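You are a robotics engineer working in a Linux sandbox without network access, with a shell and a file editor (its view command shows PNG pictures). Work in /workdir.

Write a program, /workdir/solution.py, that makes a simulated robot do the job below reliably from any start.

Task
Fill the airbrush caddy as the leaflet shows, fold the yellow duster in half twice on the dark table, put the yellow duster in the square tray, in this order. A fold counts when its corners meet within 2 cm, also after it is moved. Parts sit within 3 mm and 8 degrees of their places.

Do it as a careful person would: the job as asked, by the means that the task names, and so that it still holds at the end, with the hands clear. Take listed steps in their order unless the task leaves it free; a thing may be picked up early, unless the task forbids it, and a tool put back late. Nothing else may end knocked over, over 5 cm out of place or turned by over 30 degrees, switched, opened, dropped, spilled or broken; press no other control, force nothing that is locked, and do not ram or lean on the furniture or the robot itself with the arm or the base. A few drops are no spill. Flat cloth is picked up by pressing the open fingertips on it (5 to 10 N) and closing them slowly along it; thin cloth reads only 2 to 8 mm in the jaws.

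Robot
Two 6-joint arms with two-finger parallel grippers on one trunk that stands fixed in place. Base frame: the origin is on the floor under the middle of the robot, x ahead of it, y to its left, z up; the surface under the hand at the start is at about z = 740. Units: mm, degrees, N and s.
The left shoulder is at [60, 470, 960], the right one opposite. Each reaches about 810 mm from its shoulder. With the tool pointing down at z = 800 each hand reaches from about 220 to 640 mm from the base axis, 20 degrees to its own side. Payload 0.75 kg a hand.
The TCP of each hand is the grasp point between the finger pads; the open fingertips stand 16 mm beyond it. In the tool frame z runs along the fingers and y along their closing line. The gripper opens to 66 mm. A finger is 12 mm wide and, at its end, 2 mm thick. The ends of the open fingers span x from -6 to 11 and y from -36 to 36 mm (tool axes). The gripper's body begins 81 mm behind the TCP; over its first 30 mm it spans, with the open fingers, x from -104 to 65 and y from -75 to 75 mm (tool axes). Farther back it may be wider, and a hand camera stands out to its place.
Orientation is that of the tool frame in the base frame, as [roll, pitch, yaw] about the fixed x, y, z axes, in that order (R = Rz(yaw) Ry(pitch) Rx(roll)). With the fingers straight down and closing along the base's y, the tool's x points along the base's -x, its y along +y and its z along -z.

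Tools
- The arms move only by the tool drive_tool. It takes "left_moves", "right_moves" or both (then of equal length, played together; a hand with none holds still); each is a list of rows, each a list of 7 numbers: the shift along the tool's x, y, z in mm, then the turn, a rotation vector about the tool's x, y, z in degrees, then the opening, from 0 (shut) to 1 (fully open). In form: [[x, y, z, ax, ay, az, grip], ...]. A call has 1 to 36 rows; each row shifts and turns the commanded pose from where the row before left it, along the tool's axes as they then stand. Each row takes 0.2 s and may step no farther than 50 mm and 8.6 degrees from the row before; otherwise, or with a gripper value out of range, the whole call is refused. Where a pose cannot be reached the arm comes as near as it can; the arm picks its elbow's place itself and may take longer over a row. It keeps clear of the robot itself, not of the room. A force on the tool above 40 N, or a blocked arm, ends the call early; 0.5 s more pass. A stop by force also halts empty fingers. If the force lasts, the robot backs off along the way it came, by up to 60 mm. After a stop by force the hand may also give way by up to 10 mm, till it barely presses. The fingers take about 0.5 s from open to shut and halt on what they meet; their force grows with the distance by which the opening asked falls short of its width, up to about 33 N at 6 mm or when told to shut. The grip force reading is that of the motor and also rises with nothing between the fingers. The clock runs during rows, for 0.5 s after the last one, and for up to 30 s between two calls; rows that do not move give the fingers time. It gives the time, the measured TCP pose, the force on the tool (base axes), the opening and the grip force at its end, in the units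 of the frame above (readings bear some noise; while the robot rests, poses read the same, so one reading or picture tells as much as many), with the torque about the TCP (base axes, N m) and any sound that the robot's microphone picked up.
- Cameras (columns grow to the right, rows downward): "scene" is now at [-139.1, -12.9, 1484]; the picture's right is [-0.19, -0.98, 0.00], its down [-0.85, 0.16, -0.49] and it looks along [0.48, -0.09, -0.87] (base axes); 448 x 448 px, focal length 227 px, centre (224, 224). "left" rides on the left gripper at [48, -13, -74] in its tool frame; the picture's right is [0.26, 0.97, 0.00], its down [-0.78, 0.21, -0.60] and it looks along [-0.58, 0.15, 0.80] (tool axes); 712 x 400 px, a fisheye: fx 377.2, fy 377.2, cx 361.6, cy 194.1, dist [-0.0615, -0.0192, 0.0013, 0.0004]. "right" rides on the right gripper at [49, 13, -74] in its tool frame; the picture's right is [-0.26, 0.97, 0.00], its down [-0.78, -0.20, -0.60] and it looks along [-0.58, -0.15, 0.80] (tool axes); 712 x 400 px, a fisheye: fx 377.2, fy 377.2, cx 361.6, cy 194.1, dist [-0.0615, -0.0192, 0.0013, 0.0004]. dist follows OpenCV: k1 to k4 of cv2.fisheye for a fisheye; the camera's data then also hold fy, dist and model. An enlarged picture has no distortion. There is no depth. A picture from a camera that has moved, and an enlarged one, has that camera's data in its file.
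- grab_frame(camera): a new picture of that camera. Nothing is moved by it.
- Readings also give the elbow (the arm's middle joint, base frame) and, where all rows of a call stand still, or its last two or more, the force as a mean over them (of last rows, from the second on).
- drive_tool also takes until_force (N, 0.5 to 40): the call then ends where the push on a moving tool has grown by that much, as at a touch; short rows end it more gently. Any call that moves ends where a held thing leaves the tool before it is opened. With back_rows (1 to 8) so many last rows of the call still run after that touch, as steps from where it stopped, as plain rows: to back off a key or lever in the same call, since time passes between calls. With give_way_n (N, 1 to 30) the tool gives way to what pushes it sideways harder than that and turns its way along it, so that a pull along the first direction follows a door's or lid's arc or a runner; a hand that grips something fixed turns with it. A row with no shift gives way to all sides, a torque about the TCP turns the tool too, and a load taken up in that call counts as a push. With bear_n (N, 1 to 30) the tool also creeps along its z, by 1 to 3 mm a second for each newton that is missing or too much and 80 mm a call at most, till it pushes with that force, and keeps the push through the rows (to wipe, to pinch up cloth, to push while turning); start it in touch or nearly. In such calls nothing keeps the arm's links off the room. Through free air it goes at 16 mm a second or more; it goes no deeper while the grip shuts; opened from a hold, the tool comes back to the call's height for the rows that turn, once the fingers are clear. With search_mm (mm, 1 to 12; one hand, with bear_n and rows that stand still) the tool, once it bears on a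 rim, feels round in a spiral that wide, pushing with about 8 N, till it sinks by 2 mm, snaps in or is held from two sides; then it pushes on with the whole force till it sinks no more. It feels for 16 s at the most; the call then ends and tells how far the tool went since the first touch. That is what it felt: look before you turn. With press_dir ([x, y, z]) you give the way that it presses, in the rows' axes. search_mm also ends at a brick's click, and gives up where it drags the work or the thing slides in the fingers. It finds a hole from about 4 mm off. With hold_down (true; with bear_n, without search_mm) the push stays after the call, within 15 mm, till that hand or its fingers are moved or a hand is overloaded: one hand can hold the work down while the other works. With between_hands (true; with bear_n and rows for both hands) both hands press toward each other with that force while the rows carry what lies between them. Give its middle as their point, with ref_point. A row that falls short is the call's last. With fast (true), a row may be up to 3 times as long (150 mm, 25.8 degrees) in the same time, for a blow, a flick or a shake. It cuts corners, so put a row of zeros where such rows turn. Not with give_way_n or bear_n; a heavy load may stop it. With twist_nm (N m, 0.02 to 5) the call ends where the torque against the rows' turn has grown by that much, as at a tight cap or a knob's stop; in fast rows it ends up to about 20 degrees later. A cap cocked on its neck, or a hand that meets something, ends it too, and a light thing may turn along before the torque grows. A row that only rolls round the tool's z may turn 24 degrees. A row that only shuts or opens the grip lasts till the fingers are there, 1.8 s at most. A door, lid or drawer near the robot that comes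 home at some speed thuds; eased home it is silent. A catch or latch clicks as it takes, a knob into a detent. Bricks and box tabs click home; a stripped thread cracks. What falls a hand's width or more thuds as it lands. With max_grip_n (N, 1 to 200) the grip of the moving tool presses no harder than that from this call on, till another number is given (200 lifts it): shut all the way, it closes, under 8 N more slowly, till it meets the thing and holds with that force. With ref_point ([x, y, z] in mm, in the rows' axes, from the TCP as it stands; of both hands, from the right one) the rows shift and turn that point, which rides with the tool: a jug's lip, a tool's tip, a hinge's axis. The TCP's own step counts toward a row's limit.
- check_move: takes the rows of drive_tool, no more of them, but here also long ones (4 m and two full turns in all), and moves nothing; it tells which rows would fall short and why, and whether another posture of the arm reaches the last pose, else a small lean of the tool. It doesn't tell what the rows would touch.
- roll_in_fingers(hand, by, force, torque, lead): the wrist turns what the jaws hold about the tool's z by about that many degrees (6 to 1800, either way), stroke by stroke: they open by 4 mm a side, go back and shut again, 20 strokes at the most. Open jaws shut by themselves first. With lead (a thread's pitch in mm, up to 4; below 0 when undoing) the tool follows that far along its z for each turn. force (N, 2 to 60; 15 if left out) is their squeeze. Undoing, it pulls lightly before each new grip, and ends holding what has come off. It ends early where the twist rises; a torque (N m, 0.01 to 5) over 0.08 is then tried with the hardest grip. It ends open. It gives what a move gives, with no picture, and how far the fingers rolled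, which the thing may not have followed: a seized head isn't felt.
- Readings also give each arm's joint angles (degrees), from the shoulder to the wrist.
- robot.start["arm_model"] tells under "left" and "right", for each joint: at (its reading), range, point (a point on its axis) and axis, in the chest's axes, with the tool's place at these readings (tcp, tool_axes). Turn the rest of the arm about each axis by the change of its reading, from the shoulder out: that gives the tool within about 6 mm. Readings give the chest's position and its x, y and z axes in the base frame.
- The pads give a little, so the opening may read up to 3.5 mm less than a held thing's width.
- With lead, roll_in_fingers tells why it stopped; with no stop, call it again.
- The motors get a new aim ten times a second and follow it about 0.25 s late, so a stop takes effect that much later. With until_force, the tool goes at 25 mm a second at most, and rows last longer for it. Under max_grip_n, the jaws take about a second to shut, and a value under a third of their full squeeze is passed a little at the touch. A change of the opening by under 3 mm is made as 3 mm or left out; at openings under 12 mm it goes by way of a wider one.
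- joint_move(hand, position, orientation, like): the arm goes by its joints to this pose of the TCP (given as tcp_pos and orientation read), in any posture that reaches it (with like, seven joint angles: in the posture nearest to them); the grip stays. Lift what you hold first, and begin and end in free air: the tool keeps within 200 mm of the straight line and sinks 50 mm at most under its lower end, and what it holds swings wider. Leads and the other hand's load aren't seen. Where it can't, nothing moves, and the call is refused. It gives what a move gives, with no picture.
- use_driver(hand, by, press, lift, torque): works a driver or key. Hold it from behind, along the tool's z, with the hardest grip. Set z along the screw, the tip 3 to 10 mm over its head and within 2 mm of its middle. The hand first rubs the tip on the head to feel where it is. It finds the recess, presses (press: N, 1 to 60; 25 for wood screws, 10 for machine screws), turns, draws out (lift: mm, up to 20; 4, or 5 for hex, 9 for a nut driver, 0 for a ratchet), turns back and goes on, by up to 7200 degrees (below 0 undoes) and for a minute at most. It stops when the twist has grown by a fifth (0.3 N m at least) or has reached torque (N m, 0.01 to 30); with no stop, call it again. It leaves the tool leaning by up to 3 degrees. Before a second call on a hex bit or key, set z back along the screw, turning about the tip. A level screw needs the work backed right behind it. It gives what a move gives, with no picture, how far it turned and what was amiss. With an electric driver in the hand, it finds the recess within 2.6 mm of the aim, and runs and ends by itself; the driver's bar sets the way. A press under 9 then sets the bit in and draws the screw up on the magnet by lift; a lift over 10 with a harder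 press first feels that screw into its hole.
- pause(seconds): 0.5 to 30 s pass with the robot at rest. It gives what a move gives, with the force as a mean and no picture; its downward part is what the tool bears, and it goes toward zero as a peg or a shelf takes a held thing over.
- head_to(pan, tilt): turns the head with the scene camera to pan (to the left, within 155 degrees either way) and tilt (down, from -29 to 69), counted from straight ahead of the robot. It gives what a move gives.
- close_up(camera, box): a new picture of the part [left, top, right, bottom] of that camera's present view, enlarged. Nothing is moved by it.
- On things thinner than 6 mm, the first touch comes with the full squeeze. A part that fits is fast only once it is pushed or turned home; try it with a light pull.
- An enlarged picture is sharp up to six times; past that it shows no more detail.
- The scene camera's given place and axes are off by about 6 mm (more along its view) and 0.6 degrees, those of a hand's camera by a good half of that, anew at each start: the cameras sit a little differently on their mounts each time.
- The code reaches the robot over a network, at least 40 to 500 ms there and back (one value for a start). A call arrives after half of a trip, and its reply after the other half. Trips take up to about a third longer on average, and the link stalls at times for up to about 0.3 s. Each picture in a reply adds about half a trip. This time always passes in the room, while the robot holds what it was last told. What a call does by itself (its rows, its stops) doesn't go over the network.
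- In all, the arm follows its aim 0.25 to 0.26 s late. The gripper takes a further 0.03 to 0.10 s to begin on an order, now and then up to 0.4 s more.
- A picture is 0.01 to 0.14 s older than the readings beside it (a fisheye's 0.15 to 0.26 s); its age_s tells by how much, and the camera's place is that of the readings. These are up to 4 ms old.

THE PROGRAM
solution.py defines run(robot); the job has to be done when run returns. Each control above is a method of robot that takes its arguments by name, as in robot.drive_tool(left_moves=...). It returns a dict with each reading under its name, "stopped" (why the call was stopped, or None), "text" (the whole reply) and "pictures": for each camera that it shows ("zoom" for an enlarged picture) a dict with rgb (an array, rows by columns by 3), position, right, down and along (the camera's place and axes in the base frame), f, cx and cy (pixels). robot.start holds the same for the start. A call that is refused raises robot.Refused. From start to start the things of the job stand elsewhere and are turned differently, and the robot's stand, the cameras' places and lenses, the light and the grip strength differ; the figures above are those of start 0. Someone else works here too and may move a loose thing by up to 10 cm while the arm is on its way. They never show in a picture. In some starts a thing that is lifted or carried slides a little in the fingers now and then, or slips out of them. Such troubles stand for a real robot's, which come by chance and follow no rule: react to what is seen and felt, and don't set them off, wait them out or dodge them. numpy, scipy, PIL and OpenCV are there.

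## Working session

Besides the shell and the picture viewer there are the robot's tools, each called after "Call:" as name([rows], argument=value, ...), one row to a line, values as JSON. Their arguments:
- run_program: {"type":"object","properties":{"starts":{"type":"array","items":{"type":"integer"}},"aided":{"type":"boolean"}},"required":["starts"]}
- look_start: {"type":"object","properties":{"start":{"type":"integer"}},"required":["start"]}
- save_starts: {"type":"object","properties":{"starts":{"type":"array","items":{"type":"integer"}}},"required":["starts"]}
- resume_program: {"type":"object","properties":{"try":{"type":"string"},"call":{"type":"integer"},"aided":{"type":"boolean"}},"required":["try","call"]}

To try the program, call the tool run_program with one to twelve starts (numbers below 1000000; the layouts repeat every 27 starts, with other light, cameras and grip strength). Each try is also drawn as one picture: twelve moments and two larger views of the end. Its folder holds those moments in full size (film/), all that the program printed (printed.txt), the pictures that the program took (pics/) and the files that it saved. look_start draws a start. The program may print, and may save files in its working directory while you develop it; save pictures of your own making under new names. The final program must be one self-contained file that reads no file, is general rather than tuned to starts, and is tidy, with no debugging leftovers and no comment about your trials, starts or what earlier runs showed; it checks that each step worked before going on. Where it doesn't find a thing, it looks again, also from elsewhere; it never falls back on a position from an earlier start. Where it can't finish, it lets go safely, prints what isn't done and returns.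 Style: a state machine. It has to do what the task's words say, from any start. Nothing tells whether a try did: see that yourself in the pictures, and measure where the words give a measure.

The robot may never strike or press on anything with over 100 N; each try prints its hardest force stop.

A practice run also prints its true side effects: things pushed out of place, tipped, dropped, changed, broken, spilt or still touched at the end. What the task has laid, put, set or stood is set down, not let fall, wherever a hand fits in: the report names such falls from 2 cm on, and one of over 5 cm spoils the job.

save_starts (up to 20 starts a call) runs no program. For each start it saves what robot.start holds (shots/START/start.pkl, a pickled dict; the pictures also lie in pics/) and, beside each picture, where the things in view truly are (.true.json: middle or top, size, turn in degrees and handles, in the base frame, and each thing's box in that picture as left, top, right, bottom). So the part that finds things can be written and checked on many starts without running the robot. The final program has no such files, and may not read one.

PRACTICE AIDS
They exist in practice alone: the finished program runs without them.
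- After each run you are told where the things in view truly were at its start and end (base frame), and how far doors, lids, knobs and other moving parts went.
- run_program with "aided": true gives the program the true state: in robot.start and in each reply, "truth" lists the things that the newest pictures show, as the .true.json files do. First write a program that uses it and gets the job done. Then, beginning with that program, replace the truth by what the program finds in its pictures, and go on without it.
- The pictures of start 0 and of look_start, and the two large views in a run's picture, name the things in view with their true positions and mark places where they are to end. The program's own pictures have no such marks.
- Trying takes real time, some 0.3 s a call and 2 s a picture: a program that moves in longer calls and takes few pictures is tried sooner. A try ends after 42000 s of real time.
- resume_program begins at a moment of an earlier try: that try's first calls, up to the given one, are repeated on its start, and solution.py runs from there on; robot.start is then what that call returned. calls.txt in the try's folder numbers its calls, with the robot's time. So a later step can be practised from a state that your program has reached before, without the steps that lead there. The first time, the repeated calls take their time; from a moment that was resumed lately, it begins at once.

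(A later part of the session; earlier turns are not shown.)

```bash
cd /workdir; cat src/70_cloth.py; cat dev/drv/v.py; cat dev/drv/c11.py
```

```text
# ------------------------------------------------------ handling the duster

TIP = np.array([3.5, 0, Fingers.TIP])       # the middle of the fingertips
P = dict(x=422, cameras=(1, -1), force=(0, 3, 4, 0, 3), share=(0, 1, 1, 0, 1), gap=(0, 5, 5, 0, 5), shift=3, tries=3, tab=(0, 26, 31, 0, 35), hang=(0, 238, 243, 0, 0), rise=((0, 0), (1.2, 0), (1.6, 1), (0, 0), (6, 0)), most=14, opening=(0, 35, 48, 0, 44), inset=44, lead=(0, 16, 20, 0, 0), beyond=(0, 0, -4, 0, 0), stretch=4, drop=(0, 20, 16, 0, 0), rows=3, room=36, tow=42, lean=-4, wipe=100, aside=0, stow=1, push=(0, 0, 2, 0, 0), short=(12, 2), inset2=57, yaw=0)  # dev
def judged(under): return under  # dev
def probe(*a): pass  # dev
record, seen, _job, _stage = probe, probe, [0], ['']  # dev


def tips_at(rotation, point):
    """Tool poses that have the fingertips at a point, for a rotation or a stack of them."""
    T = np.tile(np.eye(4), rotation.shape[:-2] + (1, 1))
    T[..., :3, :3], T[..., :3, 3] = rotation, point - rotation @ TIP
    return T


def tips(arm):
    return carry(arm.T, TIP)


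def at_height(points, height):
    """Points moved to a height over the table."""
    return points * (1, 1, 0) + Z * (TABLE_Z + height)


class Pinch:
    """One or two hands that hold an edge of the duster. Their fingers close along `ahead`, the way that the
    edge faces; `sides` tells for each hand whether it is to the left (1) or to the right (-1) of that, and
    `cameras` whether the cameras are on the outer (1) or the inner side (-1) of the hands.
    Points are rows, one for each hand."""
    LEANS = np.arange(-48, 49, 4.0)

    def __init__(self, world, sides, ahead, leans, layers, inset=0, cameras=(1,)):
        self.world, self.arms, self.sides, self.ahead = world, list(sides), np.array(list(sides.values())), ahead
        self.attitudes, self.leans, self.layers, self.inset, self.cameras = None, np.array(leans, float), layers, inset, cameras
        self.opening, self.rise, self.gap = P['opening'][layers], P['rise'][layers], P['gap'][layers]
        self.force, self.share, self.most = P['force'][layers], P['share'][layers], P['most']
        self.tab = P['tab'][layers]      # how far the edge falls ahead of the fingers when they open
        self.onward = Z * 35        # how much farther the hands have to be able to go from a stance

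    @property
    def tilt(self):
        return np.arctan2(self.rise[0], self.opening) / RAD

    @property
    def across(self):
        return np.cross(Z, self.ahead)

    @property
    def outward(self):
        return np.outer(self.sides, self.across)

    @property
    def poses(self):
        return np.array([arm.T for arm in self.arms])

    @property
    def points(self):
        return np.array([tips(arm) for arm in self.arms])

    def stance(self, points, tilt, play):
        """Tool poses with the fingertips at the points: in reach, clear of each other and near to the last ones.
        They may lean sideways, and differ by about `play` from the wished tilt, which puts the wrist ahead."""
        attitudes = np.array(list(itertools.product(self.LEANS, self.LEANS if play else [tilt])))
        rotations = turn(Z * bearing(self.ahead)) @ hinge(Y, attitudes[:, 1]) @ hinge(X, attitudes[:, 0])
        ranked = []
        for index, (arm, point) in enumerate(zip(self.arms, points)):
            poses = tips_at(rotations @ pointing(-90 * self.sides[index] * self.cameras[index]), point)
            cost = (((attitudes - (self.leans[index], tilt)) / (6 * len(self.arms), play or 1)) ** 2).sum(1)
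            cost += posture_cost(arm, poses) + posture_cost(arm, shifted(poses, self.onward))
            if self.attitudes is not None:
                cost += (((attitudes - self.attitudes[index]) / 20) ** 2).sum(1)
            order, cloud = np.argsort(cost)[:min(150, np.isfinite(cost).sum())], hand_cloud(arm, max(arm.opening, 10))
            if len(order):
                gap = self.world.clearance(shifted(poses[order], Z * 6), cloud, off_walls=8)
                cost[order] += np.maximum(8 - gap, 0) ** 2 / 8
                order = order[gap > 2.5]
            ranked.append([(cost[k], attitudes[k], poses[k], carry(poses[k], cloud)) for k in order])
        for choice in sorted(itertools.product(*ranked), key=lambda choice: sum(option[0] for option in choice))[:3000]:
            _, attitudes, poses, clouds = zip(*choice)
            if len(clouds) == 1 or cKDTree(clouds[0]).query(clouds[1], distance_upper_bound=22)[0].min() > 22:
                self.attitudes = np.array(attitudes)
                return np.array(poses)
        raise Trouble('the hands do not reach the duster')

    def through(self, stances, pace=0.4, opening=None, free=True):
        """Take the hands through stances, without a halt between them."""
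        tip = pose(position=TIP)
        ways = np.array([self.poses, *stances]).swapaxes(0, 1) @ tip
        twists = np.array([list(map(twist_between, way, way[1:])) for way in ways])
        marks = np.r_[0, np.cumsum(np.maximum(norm(twists[..., :3]) / 45, norm(twists[..., 3:]) / 8).max(0) + 0.01)]
        shares = np.interp(eased(int(2 + 1.5 * marks[-1] / pace)) * marks[-1], marks, np.arange(len(marks)))
        legs = np.minimum(shares.astype(int), len(stances) - 1)
        drive({arm: arm.route(np.array([twisted(way[leg], twist[leg] * (share - leg)) for leg, share in zip(legs, shares)]) @ inverse(tip))
               for arm, way, twist in zip(self.arms, ways, twists)}, opening, free)
        note('through', self.attitudes.ravel(), *[np.r_[tips(arm) - way[-1, :3, 3], arm.opening] for arm, way in zip(self.arms, ways)])  # dev

    def way_to(self, start, end, turned=0, play=20):
        """Stances from one set of points to another, whose line and the fingers turn by an angle on the way."""
        count = int(max(norm(end - start).max() / 45, abs(turned) / 12)) + 1
        stances, spokes = [], start - start.mean(0)
        rest = end - start.mean(0) - spokes @ turn(Z * turned).T
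        for share in np.arange(1, count + 1) / count:
            self.ahead = turn(Z * turned / count) @ self.ahead
            stances.append(self.stance(start.mean(0) + spokes @ turn(Z * turned * share).T + rest * share, 0, play))
        return stances

    def go(self, *waypoints, turned=0, play=20, pace=0.4):
        """Take the fingertips through sets of points; on the last leg they turn by an angle."""
        stops = [self.points, *waypoints]
        self.through([stance for start, end in zip(stops, waypoints)
                      for stance in self.way_to(start, end, turned * (end is waypoints[-1]), play)], pace)
        self.check_hold()

    def settle(self, points, within=2):
        settle(dict(zip(self.arms, points)), TIP, within, 2, 1)

    def check_hold(self):
        if min(arm.opening for arm in self.arms) < 0.4:
            raise Trouble('the duster is not in the fingers')

    def standing(self, T, point, opening, finger=1):
        """A tool pose, shifted so that the fingertip ahead (1) or behind (-1) stands with its inner edge at a point."""
        side = finger * np.sign(T[:3, 1] @ self.ahead)
        T = tips_at(T[:3, :3], point - T[:3, 1] * side * opening / 2)
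        sole = carry(T, [(x, side * (opening / 2 + y), Fingers.TIP) for x in (-2, 9) for y in (0, 2)])
        return shifted(T, Z * (point[2] - sole[:, 2].min()))

    def footing(self, edges):
        """Tool poses with the open fingers astride points of the edge, the one ahead just outside of it."""
        middles = at_height(edges + self.ahead * (self.gap - self.opening / 2), 2 + self.opening / 2 * np.sin(self.tilt * RAD))
        return np.array([self.standing(T, at_height(edge + self.ahead * self.gap, 0), self.opening)
                         for T, edge in zip(self.stance(middles, self.tilt, 0), edges)])

    def edge_in(self, view, edge, outward, within):
        """Where a view shows the edge, on the line along `ahead` through a point that is near to it."""
        offsets = cloth_rim(view, edge, within + 10) - edge
        beyond = (offsets @ self.ahead)[abs(offsets @ outward) < 9].max(initial=-99)
        if abs(beyond) > within:
            raise Trouble("the duster's edge is not where it was seen")
        return edge + self.ahead * beyond

    def edge_seen(self, arm, edge, outward):
        """Where exactly to take the edge, as the hand camera sees it."""
        edge = at_height(edge, self.layers)
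        view = arm.look(frame_at(edge + outward * self.inset / 2, 35 + self.inset / 2))
        before = edge  # dev
        with suppress(Trouble):
            if self.inset:
                corner = cloth_corner(view, edge + outward * self.inset, self.ahead + outward, 22)
                edge = edge + outward * ((corner - edge) @ outward - self.inset)
        edge = self.edge_in(view, edge, outward, 30)
        mark(view, 'edge', [before, edge, edge + outward * self.inset]); note('edge', arm.name, edge - before)  # dev
        return edge

    def take(self, points):
        """Pinch the edge at points, or just inside of them where they are corners, and lift it a little."""
        edges = points - self.outward * self.inset
        footing = self.footing(edges)
        for arm, T in zip(self.arms, shifted(footing, -footing[:, :3, 2] * 40)):
            travel(self.world, arm, T, arm.WIDEST)
        edges = np.array([self.edge_seen(*each) for each in zip(self.arms, edges, self.outward)])
        over = shifted(self.footing(edges), Z * (8 + self.layers))
        self.through([shifted(over, Z)], 0.3, self.opening)
        for arm, T in zip(self.arms, over):
            arm.settle(T, TIP, tries=0)
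        self.settle((over @ np.r_[TIP, 1])[:, :3], 1.2)
        self.leans, self.span = self.attitudes[:, 0], norm(edges[0] - edges[-1])
        record(_job[0], f'{_stage[0]} before', dict(edges=edges, set=dict(force=self.force, share=self.share, rise=self.rise, opening=self.opening, most=self.most, lean=self.leans[0], inset=self.inset)))  # dev
        self.scoop(at_height(edges + self.ahead * self.gap, 2 * (self.gap < 0)))
        self.through([shifted(self.poses, Z * 20)], 0.15, 0, False)
        self.onward = Z * 5
        self.check_hold()
        return edges

    def left_behind(self, head, edge):
        """Whether some of the cloth still lies where the edge has been taken from."""
        view = head.glance(frame_at(edge - self.ahead * 30, 90))
        offsets = cloth_rim(view, edge, 120) - edge
        inward = -(offsets @ self.ahead)[abs(offsets @ self.outward[0] - 25) < 22].max(initial=-120)
        mark(view, 'under', [edge, edge - self.ahead * inward]); note('under', inward); record(_job[0], '2 taken', dict(under=inward))  # dev
        return judged(inward < 55)

    def pressing(self, arm, poses, push=0):
        return arm.route(np.array(poses)) + arm.spring(-Z * self.force - self.ahead * push, poses[-1])

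    def scoop(self, starts):
        """Press the fingertips down and close them slowly; the one ahead goes the whole way and raises the edge."""
        widths = np.r_[np.linspace(self.opening, 0, int(self.opening / 3.3) + 1), 0, 0]
        tilts = np.clip(np.arctan2(np.interp(widths, (12, self.opening), self.rise[::-1]), np.maximum(widths, 1)) / RAD, self.tilt, max(self.most, self.tilt)) - self.tilt
        poses = {}
        for arm, start in zip(self.arms, starts):
            # The hand tilts as it shuts, so that both fingertips stay down, as far as the wrist does not come straight.
            for most in np.linspace(tilts[-1], 0, 6):
                poses[arm] = [self.standing(pose(turn(self.across * min(tilt, most))) @ arm.T, start - self.ahead * self.share * (self.opening - max(width, 3)), width)
                              for width, tilt in zip(widths, tilts)]
                if arm.calibration.joints(np.array(poses[arm]))[:, 4].min() > 15:
                    break
            note('tilts', self.tilt, most, arm.calibration.joints(np.array(poses[arm]))[[0, -1]].round().ravel())  # dev
        row = 0
        for _ in range(3):
            drive({arm: np.vstack([arm.route(straight(arm.T, poses[arm][row], count=3)), self.pressing(arm, poses[arm][row:row + 1])])
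                   for arm in self.arms}, free=False, max_grip_n=200)
            note('press', *[np.r_[tips(arm) - carry(poses[arm][row], TIP), arm.read('wrist_force')] for arm in self.arms])  # dev
            if not drive({arm: self.pressing(arm, poses[arm][row + 1:], P['push'][self.layers]) for arm in self.arms}, widths[row + 1:], False, True):
                break
            row = min(np.argmax(widths < min(arm.opening for arm in self.arms) + 1), len(widths) - 2)
        note('closed', *[np.r_[tips(arm) - carry(poses[arm][-1], TIP), arm.read('wrist_force'), arm.opening, arm.read('grasp_force')] for arm in self.arms])  # dev

    def over(self, corners, short, height):
        """Where the fingertips are when the held corners are a little short of others, with the edge just taut."""
        points = at_height(corners - self.outward * self.inset - self.ahead * (self.tab + short) + (X * P['shift'] - np.outer(P['short'], self.ahead) if self.layers == 1 else self.outward * P['aside']), height)
        return points.mean(0) + unit(points - points.mean(0)) * (self.span + P['stretch']) / 2

    def corners_seen(self, corners, within, view=None):
        """The corners that lie ahead, as far as a view or the hand cameras show them near to where they were thought to be.
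        A camera on the outer side of its hand sees the edge only."""
        corners = at_height(corners, 2 * self.layers - 1)
        for index, (arm, outward, camera) in enumerate(zip(self.arms, self.outward, self.cameras)):
            inward = -outward * self.inset * (view is None and camera > 0)
            seen = view or arm.look(frame_at(corners[index] + inward, max(within, 35)))
            before = corners[index].copy()  # dev
            with suppress(Trouble):
                if inward.any():
                    corners[index] = self.edge_in(seen, corners[index] + inward, outward, within) - inward
                else:
                    corners[index] = cloth_corner(seen, corners[index], self.ahead + outward, within + 3)
            mark(seen, 'corner', [before + inward, corners[index] + inward]); note('corner', arm.name, corners[index], corners[index] - before)  # dev
        return corners

    def lay_on(self, corners, radius):
        """Bring the held corners down on the ones that lie ahead, let go and smooth them.
        The layers do not slide on each other: where the corners end is decided as the fold closes."""
        thickness, lead = 4 * self.layers, P['lead'][self.layers]
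        self.go(self.over(corners, radius - self.tab, radius - self.tab + 2), self.over(corners, 90 - lead, thickness + 85), play=12, pace=0.3)
        corners = self.corners_seen(corners, 14)
        if self.layers == 1:
            self.ahead = unit(np.cross(self.sides @ corners, Z))
        self.onward = self.ahead * 24 + Z * 10
        for height in (66, 40):
            goals = self.over(corners, height - lead, thickness + height)
            self.go(goals, play=8, pace=0.12)
            if height > 50:
                self.settle(goals)
        goals = self.over(corners, 0.4 * (P['drop'][self.layers] - 9) - P['beyond'][self.layers], thickness + P['drop'][self.layers])
        self.go(goals + Z * 3 - self.ahead * 2, play=8, pace=0.15)
        self.settle(goals)
        probe('laid', self.arms, dict(corners=corners, goals=goals, attitudes=self.attitudes))  # dev
        self.let_go()
        self.leave()

    def let_go(self):
        """Open the finger ahead, so that the edge falls that way."""
        widths = np.linspace(0, 44, P['rows'] + 1)[1:]
        along = Z * abs(self.poses[:, 2:3, 1]) + self.ahead * 0.6
        ways = [np.array([shifted(T, way * (width - 4) / 2) for width in widths]) for T, way in zip(self.poses, along)]
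        drive({arm: arm.route(way) for arm, way in zip(self.arms, ways)}, widths, False)
        self.onward = Z * 5
        self.through([shifted(self.poses, Z * 18)], 0.2)

    def lay_half(self, edge, length, drag):
        """Trail the hanging edge for some way to its place, and lay half of the cloth down behind that."""
        spokes, hang = self.outward * self.span / 2, P['hang'][self.layers]
        way = [(drag - 20, hang), (drag - 60, hang - 22), (-57, hang - 32), (-length / 2 - 8, hang - length / 2 + 6)]
        self.go(*[at_height(edge + self.ahead * ahead + spokes, height) for ahead, height in way], pace=0.3)
        probe('half down', (), dict(edge=edge))  # dev

    def leave(self):
        up = self.points + Z * 30
        aside = up + Z * 30 + [Y * 70 * arm.side for arm in self.arms]
        self.through(self.way_to(self.points, up, play=8) + self.way_to(up, aside, play=8))


def fold_once(world, head, left, right):
    """Take the duster up by its near edge, turn it, lay half of it down and the other half on that."""
    near_right, far_right, far_left, near_left = world.duster.corners
    span = (near_right + near_left - far_right - far_left) / 2
    length, width = norm(span), norm(near_left - near_right)
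    x = max(world.table_edge + 12 + width / 2, P['x'])
    edge = np.array([x, np.clip(-160, world.tray.middle[1] + 105 + P['room'], world.board_edge - 8 - length / 2), 0])
    pinch = Pinch(world, {left: -1, right: 1}, unit(span), (20, 4), 1, P['inset'], P['cameras'])
    pinch.take(np.array([near_left, near_right]))

    spokes = np.outer((-1, 1), X) * pinch.span / 2
    start, turned = pinch.points, wrap(-90 - bearing(pinch.ahead))
    high = at_height(edge - Y * 15, length)
    pinch.go(at_height(start, 110), high - X * 40 + Y * 60 + spokes @ turn(-Z * turned).T, high + spokes, turned=turned)
    probe('turned')  # dev
    pinch.lay_half(edge, length, 15)
    view = head.glance(frame_at(at_height(edge, 0), 170))
    pinch.lay_on(pinch.corners_seen(edge + pinch.outward * width / 2, 50, view), length / 2)


def fold_again(world, head, right):
    """Take the halved duster up by the middle of its near end, lay half of it down and the other half on that."""
    near_right, far_right, far_left, near_left = world.duster.corners
    span = (near_right + near_left - far_right - far_left) / 2
    length, width = norm(span), norm(near_left - near_right)
    pinch = Pinch(world, {right: 1}, unit(span), (P['lean'],), 2, P['inset2'], (-1,))
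    corner = near_right[None]
    for _ in range(P['tries']):
        edge, = pinch.take(corner)
        pinch.go(at_height(edge - pinch.ahead * 76, 60)[None], play=8, pace=0.25)
        if not pinch.left_behind(head, edge):
            break
        pinch.go(at_height(edge - pinch.ahead * pinch.tab, 18)[None], play=8, pace=0.25)
        corner = edge + pinch.outward * pinch.inset
        pinch.let_go()
    else:
        pinch.leave()
        P['stow'] = 0; _job[0].failures['fold_again'] = 9  # dev
        raise Trouble('only one layer is in the fingers')
    before = np.array([[world.table_edge - 42, max(edge[1], world.tray.middle[1] + 215), 0]])
    hang = P['hang'][2]
    pinch.go(at_height(pinch.points, 130), at_height(before, length + 15), turned=wrap(180 - bearing(pinch.ahead)), pace=0.35)
    probe('risen')  # dev
    edge = np.array([max(world.table_edge + 35, 335), before[0, 1], 0])
    pinch.go(at_height(before, P['wipe']), at_height(edge + X * (hang + 48 - P['wipe']), P['wipe'])[None], pace=0.3)
    probe('towed')  # dev
    pinch.go(at_height(edge + X * (length / 2 + 8), hang - length / 2 + 6)[None], pace=0.3)
    probe('half down')  # dev
    view = head.glance(frame_at(at_height(edge + X * 10, 0), 120))
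    corner, crease = [cloth_corner(view, at_height(edge + X * 15 + Y * side * width / 2, 3), Y * side - X, 55) for side in (-1, 1)]
    note('hem', corner, crease, bearing(corner - crease) + 90); mark(view, 'hem', [corner, crease])  # dev
    pinch.ahead = towards(180 + np.clip(bearing(corner - crease) + 90, -14, 5) + P['yaw'])
    pinch.lay_on(corner[None], length / 2)


def stow(world, right):
    """Take the folded duster by a fold and draw it into the tray."""
    tray, (near_right, far_right, far_left, near_left) = world.tray, world.duster.corners
    span = (far_right + far_left - near_right - near_left) / 2
    pinch = Pinch(world, {right: -1}, unit(span), (0,), 4)
    pinch.take(world.duster.edge_near((near_right + near_left + far_right + far_left) / 4, pinch.ahead)[None])
    turned = (bearing(tray.T[:3, 0]) - bearing(span) + 45) % 90 - 135
    spoke, middle = pinch.ahead * (norm(span) / 2 - pinch.tab + 4), world.duster.middle
    for share in (1, 2, 3):
        pinch.go(at_height(middle + turn(Z * turned * share / 3) @ (spoke + unit(spoke) * (12 + 10 * share)), P['tow'] - 18 + 6 * share)[None], turned=turned / 3, pace=0.25)
    probe('swung')  # dev
    goal = at_height(tray.middle + pinch.ahead * norm(spoke), Tray.FLOOR + 16)[None]
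    pinch.go(at_height(goal - pinch.ahead * 40, P['tow']), pace=0.3)
    probe('over tray')  # dev
    pinch.go(goal, play=12, pace=0.25)
    probe('laid', pinch.arms)  # dev
    pinch.let_go()
    pinch.leave()

def variant(n):
    g = n // 27
    return dict(yaw=[0, -5, 0][g % 3], aside=[0, 0, -4][g % 3], opening=[46, 50][g // 3 % 2], inset2=[55, 59][g // 6 % 2])
def limit(n): return 58 if 3000 <= n < 4000 else 0
def judged(left):
    t = truth_things(_last[0]).get('yellow duster')
    if not t: return left
    c = np.array(t['own_corners']); c = c[np.argsort(c[:, 0])[:2]]; note('JUDGED', left, c[:, 2])
    return c[:, 2].min() < 746

def mark(view, tag, points):
    im = view.rgb.copy()
    for k, (u, v) in enumerate(view.project(np.array(points))): cv2.circle(im, (int(np.clip(u, -99, 9999)), int(np.clip(v, -99, 9999))), 5, [(0, 255, 255), (255, 0, 255), (255, 0, 0), (255, 0, 0)][k], 2)
    dump(im, f'{_stage[0]} {tag}')
def probe(tag, arms=(), extra=None, size=85):
    job = _job[0]; tag = f'{_stage[0]} {tag}'
    if not arms: dump(job.head.glance(frame_at(at_height(np.mean([tips(a) for a in job.arms if not a.parked] or [job.world.duster.middle], 0), 60), 170)).rgb, tag)
    for arm in arms: dump(arm.look(frame_at(at_height(tips(arm), 5), size)).rgb, tag)
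    record(job, tag, extra)
def record(job, tag, extra=None):
    tell(_last[0], tag); d = truth_things(_last[0]).get('yellow duster')
    with open('et.pkl', 'ab') as f: pickle.dump(dict(tag=tag, c=d and np.array(d['own_corners']) + getattr(job, 'offset', 0), top=d and d.get('top_z'), tips=np.array([tips(a) for a in job.arms]), T=[a.T for a in job.arms], jaws=[a.opening for a in job.arms], P=dict(P), extra=extra), f)
def seen(job, view):
    d = job.world.duster; tag = {0: 'flat', 1: 'half', 2: 'quarter', None: 'rumpled'}[d.folds]
    if norm(d.middle - job.world.tray.middle) < 80: tag = 'stowed'
    t = truth_things(_last[0]).get('yellow duster')
    if d.folds == 0 and t: job.offset = (d.corners.mean(0) - np.mean(t['own_corners'], 0)) * (1, 1, 0)
    pickle.dump(dict(rgb=view.rgb, f=view.f, centre=view.centre, T=view.T, balance=view.balance), open(f"{tag}_{_state['calls']}.pkl", 'wb'))
    note('cloth', tag, d.corners[:, :2].ravel(), d.size, d.area, d.whole, 'tray', job.world.tray.middle); record(job, tag); wall(tag)
    dump(job.head.glance(frame_at(d.middle, 150)).rgb, tag); _stage[0] = str((d.folds or 0) + 1)
def two(key, value, k=2):
    v = list(P[key]); v[k] = value; P[key] = tuple(v)
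def on_duster(job):
    d = job.world and job.world.duster
    if not d: return []
    hull = cv2.convexHull(np.float32(d.outline[:, :2]))
    return [n for n, p in job.world.parts.items() if cv2.pointPolygonTest(hull, tuple(map(float, p.middle[:2])), True) > -38]
_t0 = time.time(); _n = [0, 0]
Job.review0 = Job.review
Job.review = lambda self: self.review0() if _n[1] else self.see_duster
def _waiting(self):
    late = time.time() - _t0 > _n[1] * 60
    return [n for n in self.PARTS if n not in self.placed and self.failures[n] < 4 and (not late or n in on_duster(self) or any(a.held and a.held.name == n for a in self.arms))]
Job.waiting = property(_waiting)
def run(robot):
    wall('start'); n = int(os.getcwd().split('start')[-1].split('_')[0]) if 'start' in os.getcwd() else 0
    resumed = robot.start['time_s'] > 5
    for k, v in variant(n).items(): two(k, v) if isinstance(P.get(k), tuple) and np.ndim(v) < np.ndim(P[k]) else P.update({k: v})
    _n[:] = n, limit(n)
    if 3000 <= n < 4000: Job.see_duster = lambda self: self.finish
    if not P['stow']: Job.stow = lambda self: self.finish
    note('P', str(variant(n)))
    if resumed:
        import glob
        t = robot.start['time_s']; best = None
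        for d in sorted(glob.glob(f'/workdir/runs/0*_start{n}')):
            if d == os.getcwd() or not os.path.exists(d + '/notes.txt'): continue
            for m in re.finditer(r'\[(\d+) (\d+)s\] STATE (\w+)', open(d + '/notes.txt').read()):
                if abs(int(m[2]) - t) < 6 and best is None and m[3] != 'see_duster': best = (f'{d}/jobs/{m[1]}.pkl', m[3])
        note('RESUME', str(best), t); job = _job[0] = load_job(robot, best[0]); _last[0] = robot.start; _stage[0] = str(job.world.duster.folds + 1)
        record(job, ['flat', 'half', 'quarter'][job.world.duster.folds]); quiet(lambda: job.run(getattr(job, best[1])))
    else:
        job = _job[0] = Job(robot); quiet(lambda: job.run(job.survey))
    wall('end')
```

```bash
cd /workdir/dev; python rect.py quarter 039 2.5; cp a.png b.png; python rect.py stowed 039 2.5; cat rect.py; cat an16.py
```

```text
# usage: rect.py tag RUN[,RUN] : the head's glance that was dumped under a tag, seen from above, with a 20 mm grid and the true corners
from an9 import *
import cv2,json,os
tag=sys.argv[1]; ims=[]; S=float(sys.argv[3]) if len(sys.argv)>3 else 2.0; H=100
for pat in sys.argv[2].split(','):
  for d in (runs(pat) if '_' not in pat else ['/workdir/runs/'+pat]):
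    fs=sorted(glob.glob(d+f'/ov/*c_{tag}.jpg')); R=[r for r in recs(d) if r['tag']==tag and r['c'] is not None]
    if not fs or not R: continue
    ref=cv2.resize(cv2.imread(fs[-1]),(48,48),interpolation=cv2.INTER_AREA).astype(float); best=None
    for p in sorted(glob.glob(d+'/pics/*_zoom.png'))[-130:]:
        im=cv2.imread(p,cv2.IMREAD_REDUCED_COLOR_8); e=np.abs(cv2.resize(im,(48,48),interpolation=cv2.INTER_AREA)-ref)[6:].mean()
        if best is None or e<best[0]: best=(e,p)
    im=cv2.imread(best[1]); J=json.load(open(best[1][:-3]+'json')); c=R[-1]['c']
    Rm=np.array([J['right'],J['down'],J['along']]); g=np.arange(-H*S,H*S)/S
    def warp(m):
        W=np.dstack([m[0]-g[:,None]+0*g,m[1]-g[None]+0*g[:,None],np.full((len(g),)*2,744.)]); L=(W-J['position'])@Rm.T
        return cv2.remap(im,np.float32(L[...,0]/L[...,2]*J['f']+J['cx']),np.float32(L[...,1]/L[...,2]*J['f']+J['cy']),cv2.INTER_CUBIC)
    m=c.mean(0)[:2]+((62,60) if tag=='quarter' else (0,0))
    for _ in range(3):
        o=warp(m).astype(float); k=np.argwhere((o[...,2]-o[...,0]>70)&(o[...,1]-o[...,0]>50)); m=m-(k.mean(0)/S-H)
    o=warp(m)
    for t in range(0,int(2*H*S),int(20*S)): o[t]=o[t]*0.75; o[:,t]=o[:,t]*0.75
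    cv2.putText(o,f"{d[-4:]} {np.linalg.norm(c[:,None]-c,axis=-1).max():.0f}",(4,18),0,0.6,(0,255,0),2); ims.append(o)
cols=min(len(ims),int(2000//(2*H*S))); ims+=[ims[0]*0]*(-len(ims)%cols)
cv2.imwrite('/workdir/dev/a.png',np.vstack([np.hstack(ims[i:i+cols]) for i in range(0,len(ims),cols)]))
from an9 import *
# fold 2 summary: one line per run
for pat in sys.argv[1].split(','):
  for d in runs(pat):
    R=recs(d); L=open(d+'/notes.txt').read().split('\n')
    if not R: print(d[-14:],'none'); continue
    P=R[0]['P']; f=lambda k:P[k][2] if isinstance(P[k],tuple) and len(P[k])==5 else P[k]
    print('==',d.split('/')[-1],*[f'{k}={f(k)}' for k in sys.argv[2].split(',') if k],*[l.split('] ',1)[1][8:60] for l in L if ('TROUBLE' in l and 'fill' not in l) or 'CRASH' in l]); out=[]
    for r in R:
        c=r['c']; t=r['tag']
        if c is None: continue
        if t=='half': out.append(f"half n{v((c[2]-c[1])[:2])} f{v((c[3]-c[0])[:2])}")
        if t=='2 before': b=c; e=r['extra']['edges'][0]
        if t=='2 taken': out.append(f"{'OK' if c[[1,2],2].min()>746 else 'FAIL'} e{v((e-b[1])[:2])} j{r['jaws'][1]} u{r['extra']['under']:.0f} f{v((c[3]-c[0])[:2])}")
        if t=='2 risen': out.append(f"hang{v(c[3]-c[0])}")
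        if t=='2 towed': out.append(f"tow{v((c[3]-c[0])[:2])} r{r['tips'][1][0]-c[0,0]:.0f}")
        if t=='2 half down': out.append(f"down{v((c[3]-c[0])[:2])}")
        if t=='2 laid': tip=r['tips'][1]; out.append(f"tip{v(tip-c[0])}")
        if t in('quarter','stowed','rumpled'): out.append(f"{t[0].upper()} {v(c[3]-c[0])}{v(c[1]-c[0])}{v(c[2]-c[0])} ALL {np.linalg.norm(c[:,None]-c,axis=-1).max():.0f}")
    print('   ',' | '.join(out))
```

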